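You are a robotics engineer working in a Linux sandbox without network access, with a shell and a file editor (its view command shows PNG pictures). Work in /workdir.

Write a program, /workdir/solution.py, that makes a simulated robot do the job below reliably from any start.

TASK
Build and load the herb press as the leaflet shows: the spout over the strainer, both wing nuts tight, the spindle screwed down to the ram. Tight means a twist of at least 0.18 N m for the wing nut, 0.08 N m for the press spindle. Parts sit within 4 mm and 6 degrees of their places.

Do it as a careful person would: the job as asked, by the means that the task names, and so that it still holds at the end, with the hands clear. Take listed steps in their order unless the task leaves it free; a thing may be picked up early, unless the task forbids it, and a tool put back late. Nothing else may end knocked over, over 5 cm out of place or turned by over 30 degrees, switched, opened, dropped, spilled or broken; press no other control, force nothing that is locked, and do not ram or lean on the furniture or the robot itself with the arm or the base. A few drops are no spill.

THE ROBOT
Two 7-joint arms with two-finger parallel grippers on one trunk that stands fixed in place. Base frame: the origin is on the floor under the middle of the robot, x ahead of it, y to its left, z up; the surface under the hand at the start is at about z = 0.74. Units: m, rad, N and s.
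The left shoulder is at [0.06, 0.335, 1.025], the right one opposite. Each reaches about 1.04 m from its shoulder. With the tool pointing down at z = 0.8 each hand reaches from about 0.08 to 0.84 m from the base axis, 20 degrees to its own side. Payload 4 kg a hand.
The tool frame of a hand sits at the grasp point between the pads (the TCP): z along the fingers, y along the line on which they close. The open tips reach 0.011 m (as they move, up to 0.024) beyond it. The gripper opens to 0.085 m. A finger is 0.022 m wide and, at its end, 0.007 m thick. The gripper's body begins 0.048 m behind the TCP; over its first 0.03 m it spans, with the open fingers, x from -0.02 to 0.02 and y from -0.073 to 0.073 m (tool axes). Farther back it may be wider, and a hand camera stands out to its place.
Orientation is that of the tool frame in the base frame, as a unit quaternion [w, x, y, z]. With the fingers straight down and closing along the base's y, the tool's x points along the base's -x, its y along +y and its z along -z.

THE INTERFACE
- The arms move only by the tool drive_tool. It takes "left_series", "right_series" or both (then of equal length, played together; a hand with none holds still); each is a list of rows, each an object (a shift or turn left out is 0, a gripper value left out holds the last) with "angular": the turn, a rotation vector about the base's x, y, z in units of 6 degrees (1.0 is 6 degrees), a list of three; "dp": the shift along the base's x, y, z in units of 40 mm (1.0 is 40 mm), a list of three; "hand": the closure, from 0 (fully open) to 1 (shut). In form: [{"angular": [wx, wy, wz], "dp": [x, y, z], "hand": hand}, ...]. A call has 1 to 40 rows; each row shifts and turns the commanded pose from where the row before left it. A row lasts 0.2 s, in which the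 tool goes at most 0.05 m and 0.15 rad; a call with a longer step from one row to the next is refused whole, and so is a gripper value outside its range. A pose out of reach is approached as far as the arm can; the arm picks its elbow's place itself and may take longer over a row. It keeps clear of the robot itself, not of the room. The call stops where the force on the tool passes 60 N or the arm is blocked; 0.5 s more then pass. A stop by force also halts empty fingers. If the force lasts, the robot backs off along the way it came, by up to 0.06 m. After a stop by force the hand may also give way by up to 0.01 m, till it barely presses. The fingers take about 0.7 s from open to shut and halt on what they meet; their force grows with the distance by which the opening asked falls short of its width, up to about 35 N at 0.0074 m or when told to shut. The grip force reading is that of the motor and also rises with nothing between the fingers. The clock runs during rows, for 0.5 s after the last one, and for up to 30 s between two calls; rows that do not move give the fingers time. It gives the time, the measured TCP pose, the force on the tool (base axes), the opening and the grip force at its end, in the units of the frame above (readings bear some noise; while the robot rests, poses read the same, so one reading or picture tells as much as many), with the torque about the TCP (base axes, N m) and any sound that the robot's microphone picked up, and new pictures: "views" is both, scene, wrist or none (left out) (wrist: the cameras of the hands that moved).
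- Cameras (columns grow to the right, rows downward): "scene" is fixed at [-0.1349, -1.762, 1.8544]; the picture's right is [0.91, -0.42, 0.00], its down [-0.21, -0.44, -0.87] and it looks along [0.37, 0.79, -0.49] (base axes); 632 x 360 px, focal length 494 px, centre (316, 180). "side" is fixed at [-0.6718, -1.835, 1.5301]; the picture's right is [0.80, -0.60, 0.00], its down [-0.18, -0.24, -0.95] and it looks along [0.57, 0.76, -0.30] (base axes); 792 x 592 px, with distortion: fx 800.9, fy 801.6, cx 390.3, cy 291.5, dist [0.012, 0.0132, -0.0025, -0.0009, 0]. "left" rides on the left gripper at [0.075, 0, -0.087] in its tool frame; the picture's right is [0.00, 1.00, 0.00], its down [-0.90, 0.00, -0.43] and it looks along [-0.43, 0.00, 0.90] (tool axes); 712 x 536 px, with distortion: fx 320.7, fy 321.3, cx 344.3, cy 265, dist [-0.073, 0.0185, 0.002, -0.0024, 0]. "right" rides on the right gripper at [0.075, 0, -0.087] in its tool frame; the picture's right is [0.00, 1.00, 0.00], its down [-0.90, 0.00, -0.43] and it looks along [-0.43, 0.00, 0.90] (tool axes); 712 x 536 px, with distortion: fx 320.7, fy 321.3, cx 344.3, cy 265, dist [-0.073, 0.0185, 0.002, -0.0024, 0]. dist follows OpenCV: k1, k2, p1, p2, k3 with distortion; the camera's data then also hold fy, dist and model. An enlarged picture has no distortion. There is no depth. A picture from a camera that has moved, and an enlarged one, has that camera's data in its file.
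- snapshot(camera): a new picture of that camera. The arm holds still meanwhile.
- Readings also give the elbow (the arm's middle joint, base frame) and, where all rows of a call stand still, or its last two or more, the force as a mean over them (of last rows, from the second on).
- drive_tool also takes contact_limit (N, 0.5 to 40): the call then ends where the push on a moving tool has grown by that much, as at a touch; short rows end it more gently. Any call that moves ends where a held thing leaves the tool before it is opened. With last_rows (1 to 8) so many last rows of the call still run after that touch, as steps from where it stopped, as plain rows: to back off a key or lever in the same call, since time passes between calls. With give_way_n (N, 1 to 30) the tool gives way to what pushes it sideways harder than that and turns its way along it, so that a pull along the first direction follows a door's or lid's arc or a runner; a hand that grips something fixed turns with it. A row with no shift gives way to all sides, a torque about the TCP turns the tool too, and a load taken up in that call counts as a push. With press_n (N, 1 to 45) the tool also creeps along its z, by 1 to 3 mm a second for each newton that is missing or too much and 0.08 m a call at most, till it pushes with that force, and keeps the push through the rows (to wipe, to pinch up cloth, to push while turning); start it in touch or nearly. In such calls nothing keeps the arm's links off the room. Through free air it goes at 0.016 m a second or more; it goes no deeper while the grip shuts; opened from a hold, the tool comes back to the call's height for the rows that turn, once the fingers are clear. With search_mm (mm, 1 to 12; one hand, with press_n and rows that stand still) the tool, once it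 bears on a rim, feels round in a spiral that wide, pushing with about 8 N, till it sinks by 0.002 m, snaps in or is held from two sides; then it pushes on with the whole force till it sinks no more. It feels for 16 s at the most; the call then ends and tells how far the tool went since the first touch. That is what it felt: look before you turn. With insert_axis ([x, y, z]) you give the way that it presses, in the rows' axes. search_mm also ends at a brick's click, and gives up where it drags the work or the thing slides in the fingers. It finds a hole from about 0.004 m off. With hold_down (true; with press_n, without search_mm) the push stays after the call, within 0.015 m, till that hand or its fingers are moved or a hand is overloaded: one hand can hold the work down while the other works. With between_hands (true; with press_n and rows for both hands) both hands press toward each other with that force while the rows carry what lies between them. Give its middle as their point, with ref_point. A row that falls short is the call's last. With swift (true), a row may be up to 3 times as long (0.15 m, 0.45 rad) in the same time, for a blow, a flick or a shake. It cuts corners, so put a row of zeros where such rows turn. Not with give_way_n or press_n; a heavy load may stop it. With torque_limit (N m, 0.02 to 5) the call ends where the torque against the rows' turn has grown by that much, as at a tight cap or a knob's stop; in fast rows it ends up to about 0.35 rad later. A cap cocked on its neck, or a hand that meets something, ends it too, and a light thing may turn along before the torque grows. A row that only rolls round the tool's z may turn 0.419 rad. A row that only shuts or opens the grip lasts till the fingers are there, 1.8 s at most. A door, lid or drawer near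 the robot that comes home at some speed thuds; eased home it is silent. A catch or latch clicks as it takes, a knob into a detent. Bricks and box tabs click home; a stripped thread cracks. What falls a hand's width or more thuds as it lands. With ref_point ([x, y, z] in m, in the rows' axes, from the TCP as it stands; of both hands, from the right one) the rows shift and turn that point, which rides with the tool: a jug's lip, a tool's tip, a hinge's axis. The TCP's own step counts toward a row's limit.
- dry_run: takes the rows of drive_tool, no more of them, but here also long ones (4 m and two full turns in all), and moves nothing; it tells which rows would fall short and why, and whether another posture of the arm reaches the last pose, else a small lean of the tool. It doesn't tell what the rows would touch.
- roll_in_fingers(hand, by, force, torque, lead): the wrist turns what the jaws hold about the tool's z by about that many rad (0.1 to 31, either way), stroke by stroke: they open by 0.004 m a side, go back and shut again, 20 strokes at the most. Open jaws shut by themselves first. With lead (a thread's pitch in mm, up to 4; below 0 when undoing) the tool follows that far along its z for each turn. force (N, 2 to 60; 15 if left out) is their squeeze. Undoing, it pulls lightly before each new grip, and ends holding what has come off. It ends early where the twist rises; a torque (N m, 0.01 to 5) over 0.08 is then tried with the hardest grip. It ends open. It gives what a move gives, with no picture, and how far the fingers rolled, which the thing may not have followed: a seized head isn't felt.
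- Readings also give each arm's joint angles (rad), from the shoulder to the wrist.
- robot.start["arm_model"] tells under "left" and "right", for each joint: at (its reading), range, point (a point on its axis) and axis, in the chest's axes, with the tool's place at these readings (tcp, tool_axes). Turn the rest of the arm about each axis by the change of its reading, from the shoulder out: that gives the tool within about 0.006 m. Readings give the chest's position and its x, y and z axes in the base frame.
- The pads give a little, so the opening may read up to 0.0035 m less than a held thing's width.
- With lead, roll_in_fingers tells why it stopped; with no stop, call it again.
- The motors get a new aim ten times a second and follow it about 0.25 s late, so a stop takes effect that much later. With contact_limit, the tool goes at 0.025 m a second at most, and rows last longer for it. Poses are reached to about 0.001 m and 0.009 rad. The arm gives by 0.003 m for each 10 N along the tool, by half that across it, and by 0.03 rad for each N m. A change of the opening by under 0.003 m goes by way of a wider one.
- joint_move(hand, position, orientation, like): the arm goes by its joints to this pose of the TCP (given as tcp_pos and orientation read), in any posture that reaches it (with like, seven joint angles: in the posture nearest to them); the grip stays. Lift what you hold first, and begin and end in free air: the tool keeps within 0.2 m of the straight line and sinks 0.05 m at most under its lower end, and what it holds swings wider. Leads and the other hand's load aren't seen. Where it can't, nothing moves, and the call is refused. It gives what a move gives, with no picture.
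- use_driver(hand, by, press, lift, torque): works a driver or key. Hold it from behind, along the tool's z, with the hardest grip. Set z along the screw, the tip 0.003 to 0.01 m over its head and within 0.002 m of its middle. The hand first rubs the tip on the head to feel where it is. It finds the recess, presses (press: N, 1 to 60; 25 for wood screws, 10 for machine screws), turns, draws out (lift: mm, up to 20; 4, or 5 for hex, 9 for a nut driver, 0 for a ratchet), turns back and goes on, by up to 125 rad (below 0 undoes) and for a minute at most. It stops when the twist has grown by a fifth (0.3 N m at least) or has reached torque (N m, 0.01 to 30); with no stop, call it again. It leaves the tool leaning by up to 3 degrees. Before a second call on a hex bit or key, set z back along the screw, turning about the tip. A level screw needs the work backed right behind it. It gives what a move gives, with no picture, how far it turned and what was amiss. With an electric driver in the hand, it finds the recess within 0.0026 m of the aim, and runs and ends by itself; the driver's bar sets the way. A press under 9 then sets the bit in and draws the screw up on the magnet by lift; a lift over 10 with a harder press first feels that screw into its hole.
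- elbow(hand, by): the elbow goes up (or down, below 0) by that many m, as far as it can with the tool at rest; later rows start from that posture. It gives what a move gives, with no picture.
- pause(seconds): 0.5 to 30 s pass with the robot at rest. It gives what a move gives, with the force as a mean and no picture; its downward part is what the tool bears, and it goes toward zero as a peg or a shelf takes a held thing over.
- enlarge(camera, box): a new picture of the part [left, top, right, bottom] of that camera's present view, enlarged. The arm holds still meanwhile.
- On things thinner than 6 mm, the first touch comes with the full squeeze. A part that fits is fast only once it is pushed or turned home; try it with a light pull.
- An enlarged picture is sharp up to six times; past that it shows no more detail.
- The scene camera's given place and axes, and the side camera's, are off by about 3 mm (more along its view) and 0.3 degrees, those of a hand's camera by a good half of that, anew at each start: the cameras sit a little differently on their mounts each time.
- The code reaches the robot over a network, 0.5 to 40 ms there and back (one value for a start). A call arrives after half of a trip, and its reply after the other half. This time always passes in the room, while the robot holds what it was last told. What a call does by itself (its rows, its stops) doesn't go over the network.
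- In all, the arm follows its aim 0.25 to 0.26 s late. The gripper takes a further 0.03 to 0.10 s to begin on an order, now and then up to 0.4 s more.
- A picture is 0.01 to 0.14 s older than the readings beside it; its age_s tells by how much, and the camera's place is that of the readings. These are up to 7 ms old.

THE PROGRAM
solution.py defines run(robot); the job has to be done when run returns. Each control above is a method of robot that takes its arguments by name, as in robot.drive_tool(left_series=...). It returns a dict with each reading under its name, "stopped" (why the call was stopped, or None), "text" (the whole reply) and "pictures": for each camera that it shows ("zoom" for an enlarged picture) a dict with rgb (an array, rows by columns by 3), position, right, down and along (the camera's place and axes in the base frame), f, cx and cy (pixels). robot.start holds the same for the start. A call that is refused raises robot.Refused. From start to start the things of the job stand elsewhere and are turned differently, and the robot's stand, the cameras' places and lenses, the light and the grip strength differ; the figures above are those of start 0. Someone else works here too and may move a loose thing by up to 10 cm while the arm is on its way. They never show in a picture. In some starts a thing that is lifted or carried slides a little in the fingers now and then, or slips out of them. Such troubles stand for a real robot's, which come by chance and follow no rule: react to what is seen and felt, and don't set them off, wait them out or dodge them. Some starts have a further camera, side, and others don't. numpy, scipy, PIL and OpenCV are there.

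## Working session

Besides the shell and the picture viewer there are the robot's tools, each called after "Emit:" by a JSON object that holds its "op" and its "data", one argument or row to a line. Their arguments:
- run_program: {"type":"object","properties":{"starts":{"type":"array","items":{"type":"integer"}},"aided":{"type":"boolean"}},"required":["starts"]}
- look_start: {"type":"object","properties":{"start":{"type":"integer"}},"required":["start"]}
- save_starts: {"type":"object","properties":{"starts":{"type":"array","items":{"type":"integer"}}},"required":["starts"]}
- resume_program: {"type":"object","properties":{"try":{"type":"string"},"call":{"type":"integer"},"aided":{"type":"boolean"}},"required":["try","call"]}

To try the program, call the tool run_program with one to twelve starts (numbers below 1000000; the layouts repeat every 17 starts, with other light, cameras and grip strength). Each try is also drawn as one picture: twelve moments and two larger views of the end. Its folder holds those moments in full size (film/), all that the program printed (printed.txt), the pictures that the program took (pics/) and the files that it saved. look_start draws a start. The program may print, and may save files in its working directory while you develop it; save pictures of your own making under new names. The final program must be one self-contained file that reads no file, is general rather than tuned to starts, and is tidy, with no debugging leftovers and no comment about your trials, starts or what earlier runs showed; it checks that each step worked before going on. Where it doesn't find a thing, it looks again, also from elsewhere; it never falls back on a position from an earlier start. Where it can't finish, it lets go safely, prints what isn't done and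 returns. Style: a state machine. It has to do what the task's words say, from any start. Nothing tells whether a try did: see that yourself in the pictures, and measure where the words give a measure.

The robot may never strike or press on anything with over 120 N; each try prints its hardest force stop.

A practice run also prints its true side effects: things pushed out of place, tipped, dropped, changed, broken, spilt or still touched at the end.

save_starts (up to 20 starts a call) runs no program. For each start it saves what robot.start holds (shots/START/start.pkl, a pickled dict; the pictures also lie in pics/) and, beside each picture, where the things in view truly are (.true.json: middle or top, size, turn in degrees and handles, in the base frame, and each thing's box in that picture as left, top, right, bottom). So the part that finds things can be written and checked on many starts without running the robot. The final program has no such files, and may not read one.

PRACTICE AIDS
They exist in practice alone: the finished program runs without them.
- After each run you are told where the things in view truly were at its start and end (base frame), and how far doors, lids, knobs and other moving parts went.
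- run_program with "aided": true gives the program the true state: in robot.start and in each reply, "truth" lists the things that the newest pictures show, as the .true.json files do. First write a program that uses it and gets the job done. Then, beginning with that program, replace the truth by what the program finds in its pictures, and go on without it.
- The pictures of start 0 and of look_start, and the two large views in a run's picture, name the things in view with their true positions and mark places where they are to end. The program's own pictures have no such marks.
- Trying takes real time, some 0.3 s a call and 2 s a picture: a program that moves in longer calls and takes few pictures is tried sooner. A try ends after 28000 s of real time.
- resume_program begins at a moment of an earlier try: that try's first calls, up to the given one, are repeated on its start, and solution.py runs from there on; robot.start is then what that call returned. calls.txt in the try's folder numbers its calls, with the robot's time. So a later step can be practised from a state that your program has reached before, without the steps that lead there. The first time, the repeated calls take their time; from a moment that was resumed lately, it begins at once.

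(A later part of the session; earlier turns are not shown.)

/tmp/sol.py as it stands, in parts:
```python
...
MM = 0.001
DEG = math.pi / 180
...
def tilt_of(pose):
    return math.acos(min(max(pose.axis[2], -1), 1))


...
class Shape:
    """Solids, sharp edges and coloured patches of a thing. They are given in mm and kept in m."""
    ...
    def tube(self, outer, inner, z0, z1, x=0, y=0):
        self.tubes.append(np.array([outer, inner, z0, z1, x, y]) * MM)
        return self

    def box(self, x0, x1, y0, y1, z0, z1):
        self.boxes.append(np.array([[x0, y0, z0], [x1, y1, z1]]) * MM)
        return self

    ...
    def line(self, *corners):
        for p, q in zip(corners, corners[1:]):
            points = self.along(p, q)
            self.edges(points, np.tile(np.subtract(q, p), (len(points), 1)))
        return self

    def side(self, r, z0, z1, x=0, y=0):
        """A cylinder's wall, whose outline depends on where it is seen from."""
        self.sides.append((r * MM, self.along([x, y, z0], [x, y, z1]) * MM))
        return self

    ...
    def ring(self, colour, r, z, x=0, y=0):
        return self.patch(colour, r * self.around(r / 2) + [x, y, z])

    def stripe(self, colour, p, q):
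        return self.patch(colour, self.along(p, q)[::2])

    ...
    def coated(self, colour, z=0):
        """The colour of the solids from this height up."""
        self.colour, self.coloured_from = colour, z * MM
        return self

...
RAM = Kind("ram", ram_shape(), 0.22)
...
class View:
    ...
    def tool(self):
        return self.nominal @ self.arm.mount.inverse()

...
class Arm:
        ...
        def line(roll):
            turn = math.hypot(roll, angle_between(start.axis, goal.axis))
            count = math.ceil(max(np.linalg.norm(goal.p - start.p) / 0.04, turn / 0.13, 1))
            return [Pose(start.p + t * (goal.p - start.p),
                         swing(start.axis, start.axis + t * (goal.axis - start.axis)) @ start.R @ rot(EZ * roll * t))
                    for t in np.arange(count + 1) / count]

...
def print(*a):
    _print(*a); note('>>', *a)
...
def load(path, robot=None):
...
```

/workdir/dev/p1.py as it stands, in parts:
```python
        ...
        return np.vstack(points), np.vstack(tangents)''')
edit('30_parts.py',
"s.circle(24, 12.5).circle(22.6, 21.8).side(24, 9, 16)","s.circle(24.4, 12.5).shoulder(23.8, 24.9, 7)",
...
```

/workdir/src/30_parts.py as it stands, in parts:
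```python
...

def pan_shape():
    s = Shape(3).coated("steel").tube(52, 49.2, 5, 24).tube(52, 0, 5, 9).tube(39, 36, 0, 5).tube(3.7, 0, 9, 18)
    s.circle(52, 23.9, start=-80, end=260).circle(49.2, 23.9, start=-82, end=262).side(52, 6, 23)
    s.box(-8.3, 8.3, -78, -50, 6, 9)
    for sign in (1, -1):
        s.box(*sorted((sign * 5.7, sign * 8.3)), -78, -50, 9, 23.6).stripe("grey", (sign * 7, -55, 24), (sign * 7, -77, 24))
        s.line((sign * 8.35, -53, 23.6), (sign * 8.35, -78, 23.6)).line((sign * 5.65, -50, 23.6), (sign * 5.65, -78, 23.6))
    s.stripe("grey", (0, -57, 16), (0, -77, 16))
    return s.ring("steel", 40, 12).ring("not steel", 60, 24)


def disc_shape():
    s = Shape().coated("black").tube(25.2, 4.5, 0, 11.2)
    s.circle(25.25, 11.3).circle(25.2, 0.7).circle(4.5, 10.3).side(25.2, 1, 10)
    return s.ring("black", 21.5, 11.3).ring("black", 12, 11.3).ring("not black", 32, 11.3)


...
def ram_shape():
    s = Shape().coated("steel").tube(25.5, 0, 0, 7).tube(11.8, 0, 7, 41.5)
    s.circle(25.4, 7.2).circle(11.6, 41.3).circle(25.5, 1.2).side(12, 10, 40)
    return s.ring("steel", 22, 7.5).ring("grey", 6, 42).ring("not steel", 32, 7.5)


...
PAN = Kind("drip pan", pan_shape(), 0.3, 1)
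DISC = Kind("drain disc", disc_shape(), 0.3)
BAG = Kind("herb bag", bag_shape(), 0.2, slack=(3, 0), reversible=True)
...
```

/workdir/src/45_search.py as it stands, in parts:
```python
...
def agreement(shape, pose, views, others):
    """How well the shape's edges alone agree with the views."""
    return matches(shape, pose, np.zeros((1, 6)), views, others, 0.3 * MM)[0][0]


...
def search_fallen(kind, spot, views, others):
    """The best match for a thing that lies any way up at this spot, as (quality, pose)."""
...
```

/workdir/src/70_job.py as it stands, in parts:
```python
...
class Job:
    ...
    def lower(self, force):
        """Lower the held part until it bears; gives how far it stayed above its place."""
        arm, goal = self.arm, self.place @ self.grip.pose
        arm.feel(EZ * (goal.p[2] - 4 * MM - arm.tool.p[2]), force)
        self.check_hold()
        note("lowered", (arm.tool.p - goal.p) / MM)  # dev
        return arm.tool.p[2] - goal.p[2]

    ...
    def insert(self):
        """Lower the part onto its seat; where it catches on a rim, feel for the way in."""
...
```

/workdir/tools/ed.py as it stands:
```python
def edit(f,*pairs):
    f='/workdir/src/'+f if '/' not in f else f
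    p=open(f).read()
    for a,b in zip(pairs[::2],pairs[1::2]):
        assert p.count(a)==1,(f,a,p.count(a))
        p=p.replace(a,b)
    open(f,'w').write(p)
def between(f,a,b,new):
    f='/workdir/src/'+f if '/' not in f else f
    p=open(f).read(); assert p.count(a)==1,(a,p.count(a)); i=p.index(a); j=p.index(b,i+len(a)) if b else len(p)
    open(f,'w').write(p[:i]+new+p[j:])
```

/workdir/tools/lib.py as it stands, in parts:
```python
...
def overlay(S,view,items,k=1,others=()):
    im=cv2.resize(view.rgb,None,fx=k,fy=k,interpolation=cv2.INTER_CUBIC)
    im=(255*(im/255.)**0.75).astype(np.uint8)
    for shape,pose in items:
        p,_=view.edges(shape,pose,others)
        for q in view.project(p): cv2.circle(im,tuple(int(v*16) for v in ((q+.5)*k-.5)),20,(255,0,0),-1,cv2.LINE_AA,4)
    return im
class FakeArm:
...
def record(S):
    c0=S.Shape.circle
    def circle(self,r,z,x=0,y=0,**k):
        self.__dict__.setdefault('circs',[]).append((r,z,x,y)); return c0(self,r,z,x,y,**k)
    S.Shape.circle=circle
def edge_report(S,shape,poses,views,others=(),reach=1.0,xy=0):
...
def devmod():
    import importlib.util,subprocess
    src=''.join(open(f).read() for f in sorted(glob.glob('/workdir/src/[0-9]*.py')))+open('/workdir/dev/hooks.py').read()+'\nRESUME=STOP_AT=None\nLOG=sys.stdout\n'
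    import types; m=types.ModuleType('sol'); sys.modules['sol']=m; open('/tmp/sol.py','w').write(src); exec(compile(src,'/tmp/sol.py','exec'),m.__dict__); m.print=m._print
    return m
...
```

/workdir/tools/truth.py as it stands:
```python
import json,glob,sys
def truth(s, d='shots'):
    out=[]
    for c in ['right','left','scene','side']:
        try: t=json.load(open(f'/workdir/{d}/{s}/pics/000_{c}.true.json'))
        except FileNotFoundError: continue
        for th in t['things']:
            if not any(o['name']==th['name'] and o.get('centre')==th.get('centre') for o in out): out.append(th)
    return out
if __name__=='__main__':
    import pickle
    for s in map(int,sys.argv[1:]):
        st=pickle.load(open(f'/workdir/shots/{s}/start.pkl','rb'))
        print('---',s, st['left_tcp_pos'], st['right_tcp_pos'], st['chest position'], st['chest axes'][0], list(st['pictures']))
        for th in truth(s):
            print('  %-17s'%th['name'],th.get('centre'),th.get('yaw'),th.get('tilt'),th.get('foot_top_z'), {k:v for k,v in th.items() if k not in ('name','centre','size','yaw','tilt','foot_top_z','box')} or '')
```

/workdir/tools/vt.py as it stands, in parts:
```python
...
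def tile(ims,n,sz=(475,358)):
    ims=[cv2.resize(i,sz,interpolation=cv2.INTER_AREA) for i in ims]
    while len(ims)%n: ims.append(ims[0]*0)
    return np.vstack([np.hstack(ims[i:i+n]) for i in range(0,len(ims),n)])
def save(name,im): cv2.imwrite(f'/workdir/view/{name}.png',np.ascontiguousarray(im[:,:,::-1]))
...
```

```bash
cd /workdir && python - <<'EOF'
import cv2,glob,sys
sys.path.insert(0,'/workdir/tools')
from lib import *
S=devmod()
ims=[]
d=S.load(glob.glob('runs/029*/v*_track_disc.pkl')[0]); ims+=[v.rgb for v in d['close']]
d=S.load(sorted(glob.glob('runs/029*/v*_sight_disc.pkl'))[0]); ims+=[d['view'].rgb]
for f in sorted(glob.glob('runs/021_start22/v0[78]*_sight_pan.pkl'))[:2]: ims.append(S.load(f)['view'].rgb)
d=S.load(glob.glob('runs/029*/v*_track_ram.pkl')[0]); d=S.load(sorted(glob.glob('runs/029*/v*_load_ram.pkl'))[0]); ims.append(overlay(S,d['view'],[(S.RAM.shape,d['pose'])]))
save('a',tile([(255*(i/255.)**.6).astype(np.uint8) for i in ims],3,(520,390)))
EOF
```

```text
(no output)
```

View /workdir/view/a.png

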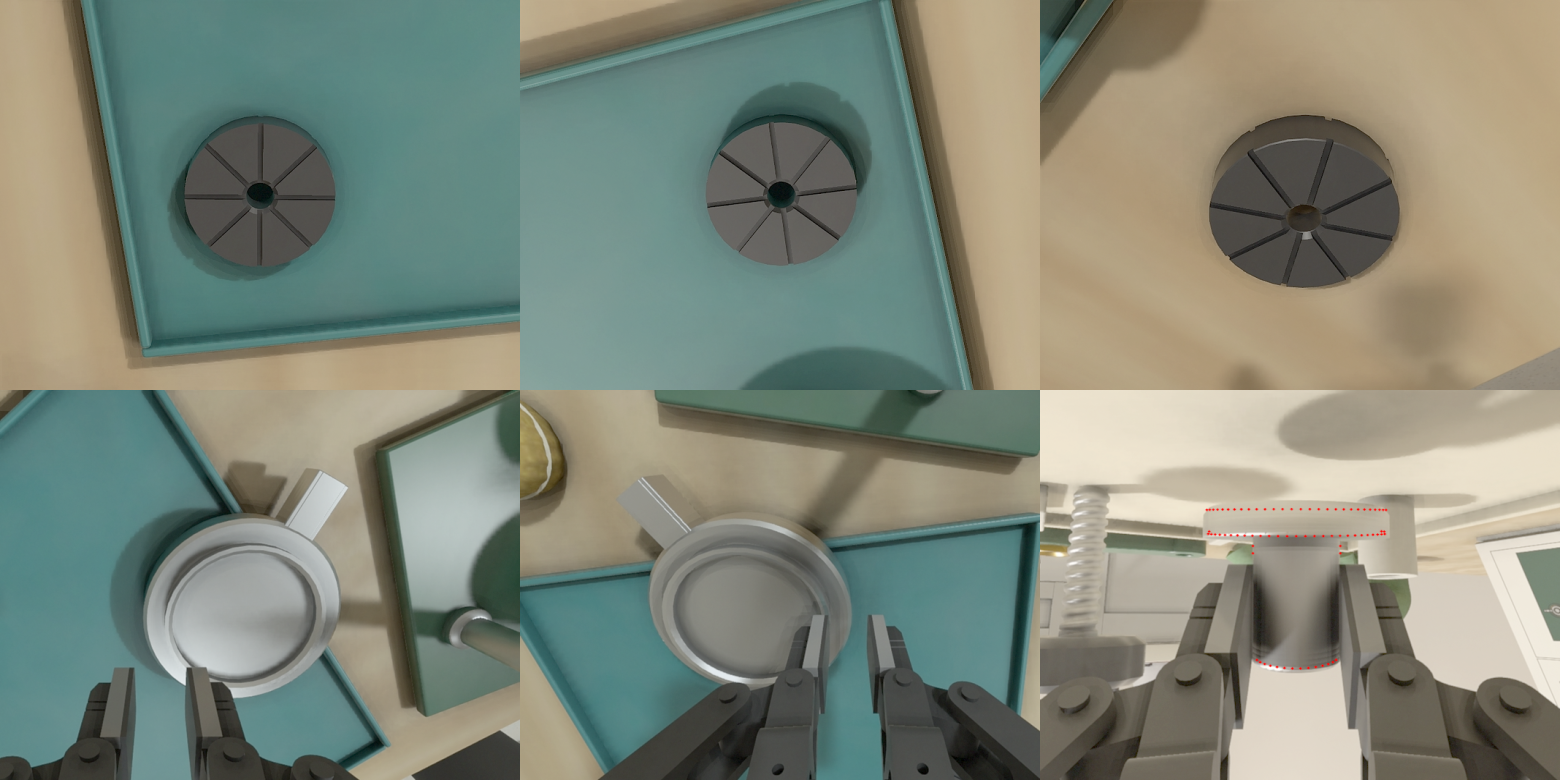

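```bash
cd /workdir && python - <<'EOF'
import sys; sys.path.insert(0,'/workdir/tools')
from ed import *
between('30_parts.py','def pan_shape():','def disc_shape','''def pan_shape():
    s = Shape(3).coated("steel").tube(52, 49.2, 5, 24).tube(52, 0, 5, 9).tube(39, 36, 0, 5).tube(3.7, 0, 9, 18)
    s.circle(52, 23.9, start=-80, end=260).circle(49.2, 23.9, start=-82, end=262).side(52, 6, 23)
    s.circle(39, 0).circle(36, 0).circle(51.5, 5.3)
    s.box(-8.3, 8.3, -78, -50, 6, 9).stripe("grey", (0, -57, 16), (0, -77, 16))
    for sign in (1, -1):
        inner, outer = sign * 5.65, sign * 8.35
        s.box(*sorted((inner, outer)), -78, -50, 9, 23.6).stripe("grey", (sign * 7, -55, 24), (sign * 7, -77, 24))
        s.line((outer, -53, 23.6), (outer, -78, 23.6)).line((inner, -50, 23.6), (inner, -78, 23.6))
        s.line((outer, -53, 6), (outer, -78, 6))
    return s.ring("steel", 40, 12).ring("not steel", 60, 24)


''')
edit('30_parts.py','disc_shape(), 0.3)','disc_shape(), 0.3, reversible=True)',
's.circle(25.4, 7.2).circle(11.6, 41.3).circle(25.5, 1.2).side(12, 10, 40)','s.circle(25.4, 7.2).circle(11.6, 41.3).circle(25.5, 1.2).side(12, 10, 40).side(25.5, 1, 7)')
edit('70_job.py','EZ * (goal.p[2] - 4 * MM - arm.tool.p[2])','EZ * (goal.p[2] - 8 * MM - arm.tool.p[2])')
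EOF
cat > dev/t36.py <<'EOF'
import sys; sys.path.insert(0,'/workdir/tools')
from lib import *
import lib
S=devmod(); MM=1e-3; from sol import *
record(S); PAN.shape=pan_shape()
D=[S.load(f) for f in sorted(glob.glob('runs/021_start22/v0[78]*_sight_pan.pkl'))]
print([[t for t in d['truth'] if 'pan' in t['name']] for d in D][:3:2])
D=D[:2]; views=[d['view'] for d in D]; others=[(a.shape,p) for a,p in D[0]['others']]
c=[t for t in D[0]['truth'] if 'pan' in t['name']][0]['centre']
q,p=search_fallen(PAN,np.r_[D[0]['pose'].p[:2],.745],views,others); print(q,tilt_of(p)/DEG,p(PAN.shape.middle),c)
edge_report(S,PAN.shape,p,views,others,1.5)
ims=[overlay(S,v,[(PAN.shape,p)]) for v in views]
for f in sorted(glob.glob('runs/024_start25/v*_pan.pkl'))[:4]:
    d=S.load(f); o=[(a.shape,p) for a,p in d['others']]; print(f[-20:],agreement(PAN.shape,d['pose'],[d['view']],o)); ims.append(overlay(S,d['view'],[(PAN.shape,d['pose'])],others=o))
save('a',tile(ims,3,(520,390)))
EOF
python dev/t36.py | cut -c1-260
```

```text
[[{'name': 'drip pan', 'centre': [0.66, 0.217, 0.763], 'size': [0.104, 0.13, 0.024], 'yaw': -150.0, 'tilt': 175, 'foot_top_z': [0.743, 0.782]}], [{'name': 'drip pan', 'centre': [0.66, 0.217, 0.763], 'size': [0.104, 0.13, 0.024], 'yaw': -150.0, 'tilt': 175, 'fo
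   fallen 0.31/184@171 0.34/180@172 0.32/176@171 0.33/167@172 0.33/177@171 0.35/180@171 0.32/176@171 0.34/173@5 0.31/167@171 0.31/164@172
0 0.0 [0.6531 0.2138 0.757 ] [0.66, 0.217, 0.763]
    circle 49.2 23.9 0 0 | n 157 dr 0.06 dz 0.35 con 0.51 inl 0.31
    circle 51.5 5.3 0 0 | n 54 dr 0.19 dz 1.53 con 0.87 inl 0.41
    circle 52 23.9 0 0 | n 165 dr -0.49 dz -1.21 con 0.38 inl 0.37
    line -6 0 23.6 | n 18 dr 0.21 dz -0.48 con 0.03 inl 0.06
    line -8 0 23.6 | n 16 dr -0.16 dz -0.10 con 0.03 inl 0.00
    line -8 0 6.0 | n 8 dr 0.19 dz -0.05 con 0.02 inl 0.00
    line 6 0 23.6 | n 18 dr 0.06 dz -0.35 con 0.02 inl 0.06
    line 8 0 23.6 | n 16 dr 0.91 dz 0.73 con 0.03 inl 0.12
    side 52.0 0 0 0 | n 10 dr -0.58 dz 0.00 con 0.90 inl 0.60
5/v063_sight_pan.pkl 0.7531456041229401
5/v065_sight_pan.pkl 0.7052301907643332
25/v070_load_pan.pkl 0.6509566044781054
25/v072_load_pan.pkl 0.6917408484181433
```

View /workdir/view/a.png

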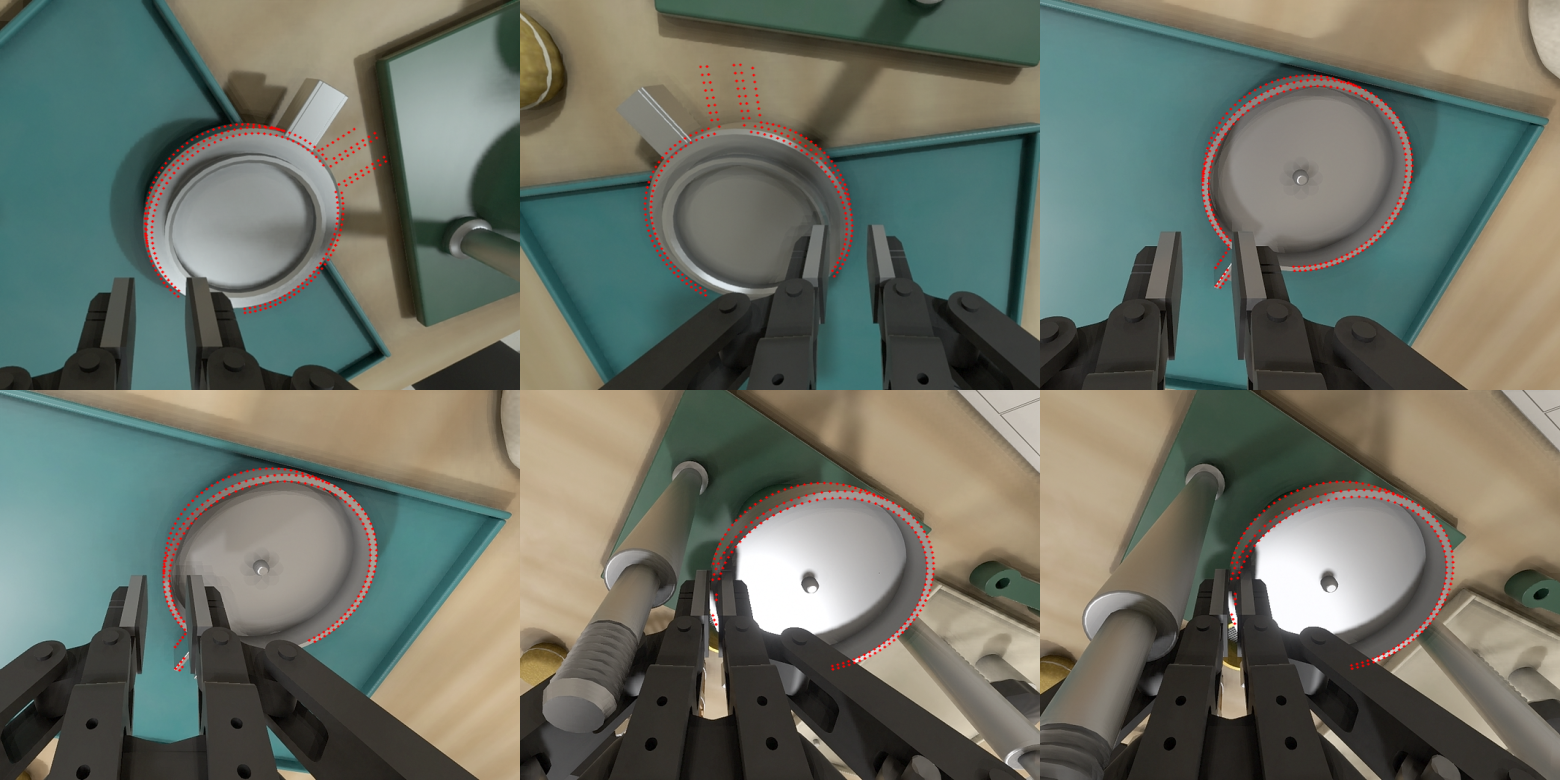

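```bash
cd /workdir; ls; wc -l src/*; ls dev tools | head -100; ls runs | tail
```

```text
data
dev
pics
runs
shots
solution.py
src
start0
tools
view
   109 src/10_geom.py
   218 src/20_shapes.py
   194 src/30_parts.py
   207 src/40_view.py
   320 src/45_search.py
   196 src/50_arm.py
   268 src/60_plan.py
   581 src/70_job.py
  2093 total
dev:
built.py
calib14.pkl
collar_test.py
colours.pkl
e1.py
err14.pkl
hooks.py
mini.py
p1.py
pan_test.py
peg_test.py
rim_test.py
src_before_drop
survey_run.py
t1.py
t10.py
t11.py
t12.py
t13.py
t14.py
t15.py
t16.py
t2.py
t20.py
t21.py
t22.py
t23.py
t24.py
t25.py
t26.py
t27.py
t28.py
t29.py
t3.py
t30.py
t31.py
t32.py
t33.py
t34.py
t35.py
t36.py
t4.py
t5.py
t6.py
t7.py
t8.py
t9.py
true_job.py
tumble.py

tools:
ed.py
lib.py
mk.py
sheet.py
tl.sh
truth.py
tumble.sh
vt.py
023_start24
024_start24
024_start25
024_start26
024_start29
025_start3
026_start3
027_start2
028_start6
029_start2
```

```bash
cd /workdir; cat src/10_geom.py src/20_shapes.py
```

```text
import math
from contextlib import suppress
from dataclasses import dataclass, field
from enum import Enum, auto
from functools import cached_property, lru_cache
from itertools import chain, islice, product

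import cv2
import numpy as np
from scipy.spatial.transform import Rotation

MM = 0.001
DEG = math.pi / 180
EX, EY, EZ = np.eye(3)
DOWN = np.diag([-1.0, 1.0, -1.0])
TABLE = 0.74


# ---------------------------------------------------------------- geometry

def unit(v):
    v = np.asarray(v, float)
    return v / np.maximum(np.linalg.norm(v, axis=-1, keepdims=True), 1e-12)


def thin(rows, most):
    return rows[::max(1, math.ceil(len(rows) / most))]


def rot(vector):
    return Rotation.from_rotvec(vector).as_matrix()


def rotvec(matrix):
    return Rotation.from_matrix(matrix).as_rotvec()


def wrap(angle):
    return (angle + math.pi) % (2 * math.pi) - math.pi


def angle_between(a, b):
    return math.acos(np.clip(unit(a) @ unit(b), -1, 1))


def swing(a, b):
    """The shortest rotation that takes direction a to direction b."""
    axis = np.cross(a, b)
    if np.linalg.norm(axis) < 1e-9:
        axis = np.cross(a, EX if abs(a[0]) < 0.9 else EY)
    return rot(unit(axis) * angle_between(a, b))


class Pose:
    """A place p and a rotation matrix R."""

    def __init__(self, p=(0, 0, 0), R=None):
        self.p = np.array(p, float)
        self.R = np.eye(3) if R is None else np.array(R, float)

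    def __matmul__(self, other):
        return Pose(self.p + self.R @ other.p, self.R @ other.R)

    def __call__(self, points):
        return np.asarray(points) @ self.R.T + self.p

    def local(self, points):
        return (np.asarray(points) - self.p) @ self.R

    def inverse(self):
        return Pose(-self.p @ self.R, self.R.T)

    def shifted(self, shift):
        return Pose(self.p + shift, self.R)

    def turned(self, vector, about=None):
        about = self.p if about is None else about
        turn = rot(vector)
        return Pose(about + turn @ (self.p - about), turn @ self.R)

    @property
    def axis(self):
        return self.R[:, 2]

    @property
    def yaw(self):
        """The heading of the y axis, counted from the base's y."""
        return math.atan2(-self.R[0, 1], self.R[1, 1])


def flat(p, yaw=0.0):
    return Pose(p, rot(EZ * yaw))


def tilt_of(pose):
    return math.acos(min(max(pose.axis[2], -1), 1))


def lean_of(tool):
    return math.pi - tilt_of(tool)


def upright(pose):
    return Pose(pose.p, swing(pose.axis, EZ) @ pose.R)


def mean_pose(poses):
    turns = Rotation.from_matrix([pose.R for pose in poses])
    return Pose(np.mean([pose.p for pose in poses], axis=0), turns.mean().as_matrix())


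# ---------------------------------------------------------------- shapes

class Shape:
    """Solids, sharp edges and coloured patches of a thing. They are given in mm and kept in m."""

    def __init__(self, step=2.0):
        self.step = step
        self.tubes, self.boxes, self.sides, self.shoulders = [], [], [], []
        self.edge_points, self.edge_tangents = np.zeros((0, 3)), np.zeros((0, 3))
        self.patches, self.colour, self.coloured_from = {}, None, 0

    def tube(self, outer, inner, z0, z1, x=0, y=0):
        self.tubes.append(np.array([outer, inner, z0, z1, x, y]) * MM)
        return self

    def box(self, x0, x1, y0, y1, z0, z1):
        self.boxes.append(np.array([[x0, y0, z0], [x1, y1, z1]]) * MM)
        return self

    def edges(self, points, tangents):
        self.edge_points = np.vstack([self.edge_points, points * MM])
        self.edge_tangents = np.vstack([self.edge_tangents, unit(tangents)])
        return self

    def around(self, r, start=0, end=360):
        count = max(6, int(max(24, 2 * math.pi * r / self.step) * (end - start) / 360))
        a = (start + (np.arange(count) + 0.5) / count * (end - start)) * DEG
        return np.c_[np.cos(a), np.sin(a), 0 * a]

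    def along(self, p, q):
        p, q = np.array(p, float), np.array(q, float)
        count = max(3, int(np.linalg.norm(q - p) / self.step))
        return p + (np.arange(count)[:, None] + 0.5) / count * (q - p)

    def circle(self, r, z, x=0, y=0, start=0, end=360):
        u = self.around(r, start, end)
        return self.edges(r * u + [x, y, z], np.cross(EZ, u))

    def wave(self, r, z, depth, lobes):
        """A circle whose radius swells and shrinks."""
        u = self.around(r)
        a = lobes * np.arctan2(u[:, 1:2], u[:, :1])
        return self.edges((r + depth * np.cos(a)) * u + z * EZ, r * np.cross(EZ, u) - lobes * depth * np.sin(a) * u)

    def line(self, *corners):
        for p, q in zip(corners, corners[1:]):
            points = self.along(p, q)
            self.edges(points, np.tile(np.subtract(q, p), (len(points), 1)))
        return self

    def side(self, r, z0, z1, x=0, y=0):
        """A cylinder's wall, whose outline depends on where it is seen from."""
        self.sides.append((r * MM, self.along([x, y, z0], [x, y, z1]) * MM))
        return self

    def shoulder(self, r, z, rounding):
        """A rounded upper rim, which shows an edge on its far side only."""
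        outward = self.around(r)
        self.shoulders.append((outward, ((r - rounding) * outward + (z - rounding) * EZ) * MM, rounding * MM))
        return self

    def patch(self, colour, points):
        self.patches[colour] = np.vstack([self.patches.get(colour, points[:0]), points * MM])
        return self

    def ring(self, colour, r, z, x=0, y=0):
        return self.patch(colour, r * self.around(r / 2) + [x, y, z])

    def stripe(self, colour, p, q):
        return self.patch(colour, self.along(p, q)[::2])

    def border(self, colour, x, y, z):
        corners = [(-x, -y, z), (x, -y, z), (x, y, z), (-x, y, z), (-x, -y, z)]
        return self.patch(colour, np.vstack([self.along(p, q)[::4] for p, q in zip(corners, corners[1:])]))

    def coated(self, colour, z=0):
        """The colour of the solids from this height up."""
        self.colour, self.coloured_from = colour, z * MM
        return self

    @cached_property
    def coat(self):
        points = self.skin(self.radius / 8)
        return points[points[:, 2] >= self.coloured_from]

    def patches_at(self, pose):
        """The coloured patches of the shape at this pose. Where it has fallen over, its coat stands in for them."""
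        if tilt_of(pose) < 25 * DEG:
            return {colour: pose(thin(points, 36)) for colour, points in self.patches.items()}
        points, outward = pose(self.skin(self.radius / 8)), self.around(1)
        return {self.colour: pose(thin(self.coat, 120)),
                "not " + self.colour: points[(points @ outward.T).argmax(0)] + 8 * MM * outward}

    def resting(self, turn):
        """The pose in which the shape, turned like this, lies on the origin."""
        return Pose(-turn @ self.middle * [1, 1, 0] - EZ * (self.skin(3 * MM) @ turn[2]).min(), turn)

    def distance(self, points, stretch=1, filled=False):
        """Signed distance of points, in the shape's own frame, from its solids.

        Heights count stretch times. With filled, all that lies under a solid counts as solid too.
        """
        x, y, z = np.moveaxis(points, -1, 0)
        best = np.full(x.shape, np.inf)
        for outer, inner, z0, z1, cx, cy in self.tubes:
            r = np.hypot(x - cx, y - cy)
            a = np.maximum(r - outer, inner - r) if inner else r - outer
            b = stretch * np.maximum(z0 - filled - z, z - z1)
            best = np.minimum(best, np.where((a > 0) & (b > 0), np.hypot(a, b), np.maximum(a, b)))
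        for low, high in self.boxes:
            a, b = np.maximum(low[0] - x, x - high[0]), np.maximum(low[1] - y, y - high[1])
            c = stretch * np.maximum(low[2] - filled - z, z - high[2])
            outside = np.sqrt(np.maximum(a, 0) ** 2 + np.maximum(b, 0) ** 2 + np.maximum(c, 0) ** 2)
            best = np.minimum(best, np.where(outside > 0, outside, np.maximum(a, np.maximum(b, c))))
        return best

    def blocks(self, points, eye, grow):
        """Which of the lines from the points to the eye pass through the solids, made wider by grow."""
        ways = (eye - points + 1e-9)[:, None]
        starts = points[:, None] + 1 * MM * unit(ways)
        hit = np.zeros(len(points), bool)
        if self.boxes:
            low, high = np.moveaxis(self.boxes, 1, 0) + np.outer([-1, 1], [grow, grow, -0.5 * MM])[:, None]
            a, b = (low - starts) / ways, (high - starts) / ways
            hit |= (np.maximum(np.minimum(a, b).max(2), 0) < np.minimum(np.maximum(a, b).min(2), 0.9)).any(1)
        if self.tubes:
            outer, inner, z0, z1, x, y = np.transpose(self.tubes)
            a, b = ((z - starts[..., 2]) / ways[..., 2] for z in (z0 + 0.5 * MM, z1 - 0.5 * MM))
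            first, last = np.maximum(np.minimum(a, b), 0), np.minimum(np.maximum(a, b), 0.9)
            x, y, u, v = starts[..., 0] - x, starts[..., 1] - y, ways[..., 0], ways[..., 1]
            nearest = np.clip(-(x * u + y * v) / (u * u + v * v), first, last)
            r_first, r_near, r_last = (np.hypot(x + t * u, y + t * v) for t in (first, nearest, last))
            hit |= ((first < last) & (r_near < outer + grow) & (np.maximum(r_first, r_last) > inner - grow)).any(1)
        return hit

    def outline(self, eye):
        """Points and tangents of all the edges, as seen from a point in the shape's frame."""
        points, tangents = [self.edge_points], [self.edge_tangents]
        for r, middles in self.sides:
            to_eye = (eye - middles[0]) * [1, 1, 0]
            cos = r / max(np.linalg.norm(to_eye), 1e-9)
            if cos < 0.6:
                u = unit(to_eye)
                for sign in (1, -1):
                    points.append(middles + r * (cos * u + sign * math.sqrt(1 - cos ** 2) * np.cross(EZ, u)))
                    tangents.append(np.tile(EZ, (len(middles), 1)))
        for outward, middles, rounding in self.shoulders:
            normals = unit(np.cross(np.cross(EZ, outward), eye - middles))
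            points.append((middles + rounding * normals)[normals[:, 2] > 0.1])
            tangents.append(np.cross(EZ, outward)[normals[:, 2] > 0.1])
        return np.vstack(points), np.vstack(tangents)

    @cached_property
    def bounds(self):
        corners = [[[x - r, y - r, z0], [x + r, y + r, z1]] for r, _, z0, z1, x, y in self.tubes]
        corners = np.vstack(corners + self.boxes)
        return np.array([corners.min(0), corners.max(0)])

    @cached_property
    def middle(self):
        return self.bounds.mean(0)

    @cached_property
    def radius(self):
        return np.linalg.norm(self.bounds[1] - self.middle)

    @lru_cache(64)
    def skin(self, step):
        """Points all over the solids' surfaces."""
        def span(a, b):
            return np.linspace(a, b, max(2, math.ceil((b - a) / step) + 1))
        points = []
        for outer, inner, z0, z1, x, y in self.tubes:
            for r in span(inner, outer):
                a = span(0, 2 * math.pi * max(r, 2 * step))[:-1] / max(r, 2 * step)
                for z in span(z0, z1) if r == outer else (z0, z1):
                    points.append(np.c_[x + r * np.cos(a), y + r * np.sin(a), z + 0 * a])
        for low, high in self.boxes:
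            grid = np.stack(np.meshgrid(*map(span, low, high)), -1).reshape(-1, 3)
            points.append(grid[((grid == low) | (grid == high)).any(1)])
        return np.vstack(points)


def fingertip(gap):
    """How far the fingertips reach beyond the TCP at this opening: the fingers swing on links."""
    return math.sqrt(0.05715 ** 2 - (gap / 2 - 0.0058) ** 2) - 0.0328


@lru_cache(64)
def gripper_shape(gap):
    tip, half = fingertip(gap) / MM, gap / 2 / MM
    s = Shape().box(-20, 20, -28, 28, -100, -46).tube(40, 0, -300, -97)
    s.box(-57, -27, -19, 19, -121, -75).box(62, 103, -16, 16, -118, -80).box(30, 82, -46, 46, -162, -138)
    for sign in (1, -1):
        for x, y0, y1, z0, z1 in (
                (11, half, half + 7, tip - 38, tip),
                (11, half + 7, half + 13.5, tip - 38, tip - 5.5),
                (16, half + 1, half + 22, tip - 52, tip - 35),
                (12, half + 18, half + 33, tip - 58, tip - 42),
                (19, half / 2 + 2, half / 2 + 24, tip - 70, tip - 50),
                (8, 40, 63 + half * 0.28, -95, tip - 58 - (42.5 - half) * 0.25)):
            s.box(-x, x, *sorted((sign * y0, sign * y1)), z0, z1)
    return s


def finger_outline(gap):
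    """The fingers' edges as the hand's camera sees them."""
    tip, half = fingertip(gap) / MM, gap / 2 / MM
    s = Shape(1)
    for sign in (1, -1):
        inner, outer = sign * half, sign * (half + 7)
        s.line((-10.5, inner, tip - 5), (-10.5, inner, tip - 15)).line((-6, inner, tip), (6, inner, tip))
        s.line((10.3, inner + sign, tip - 1.7), (10.3, outer - sign, tip - 1.7))
        s.line((11, outer, tip - 4), (11, outer, tip - 9))
        s.line((11, inner + 2 * sign, tip - 5), (11, inner + 2 * sign, tip - 25))
    return s
```

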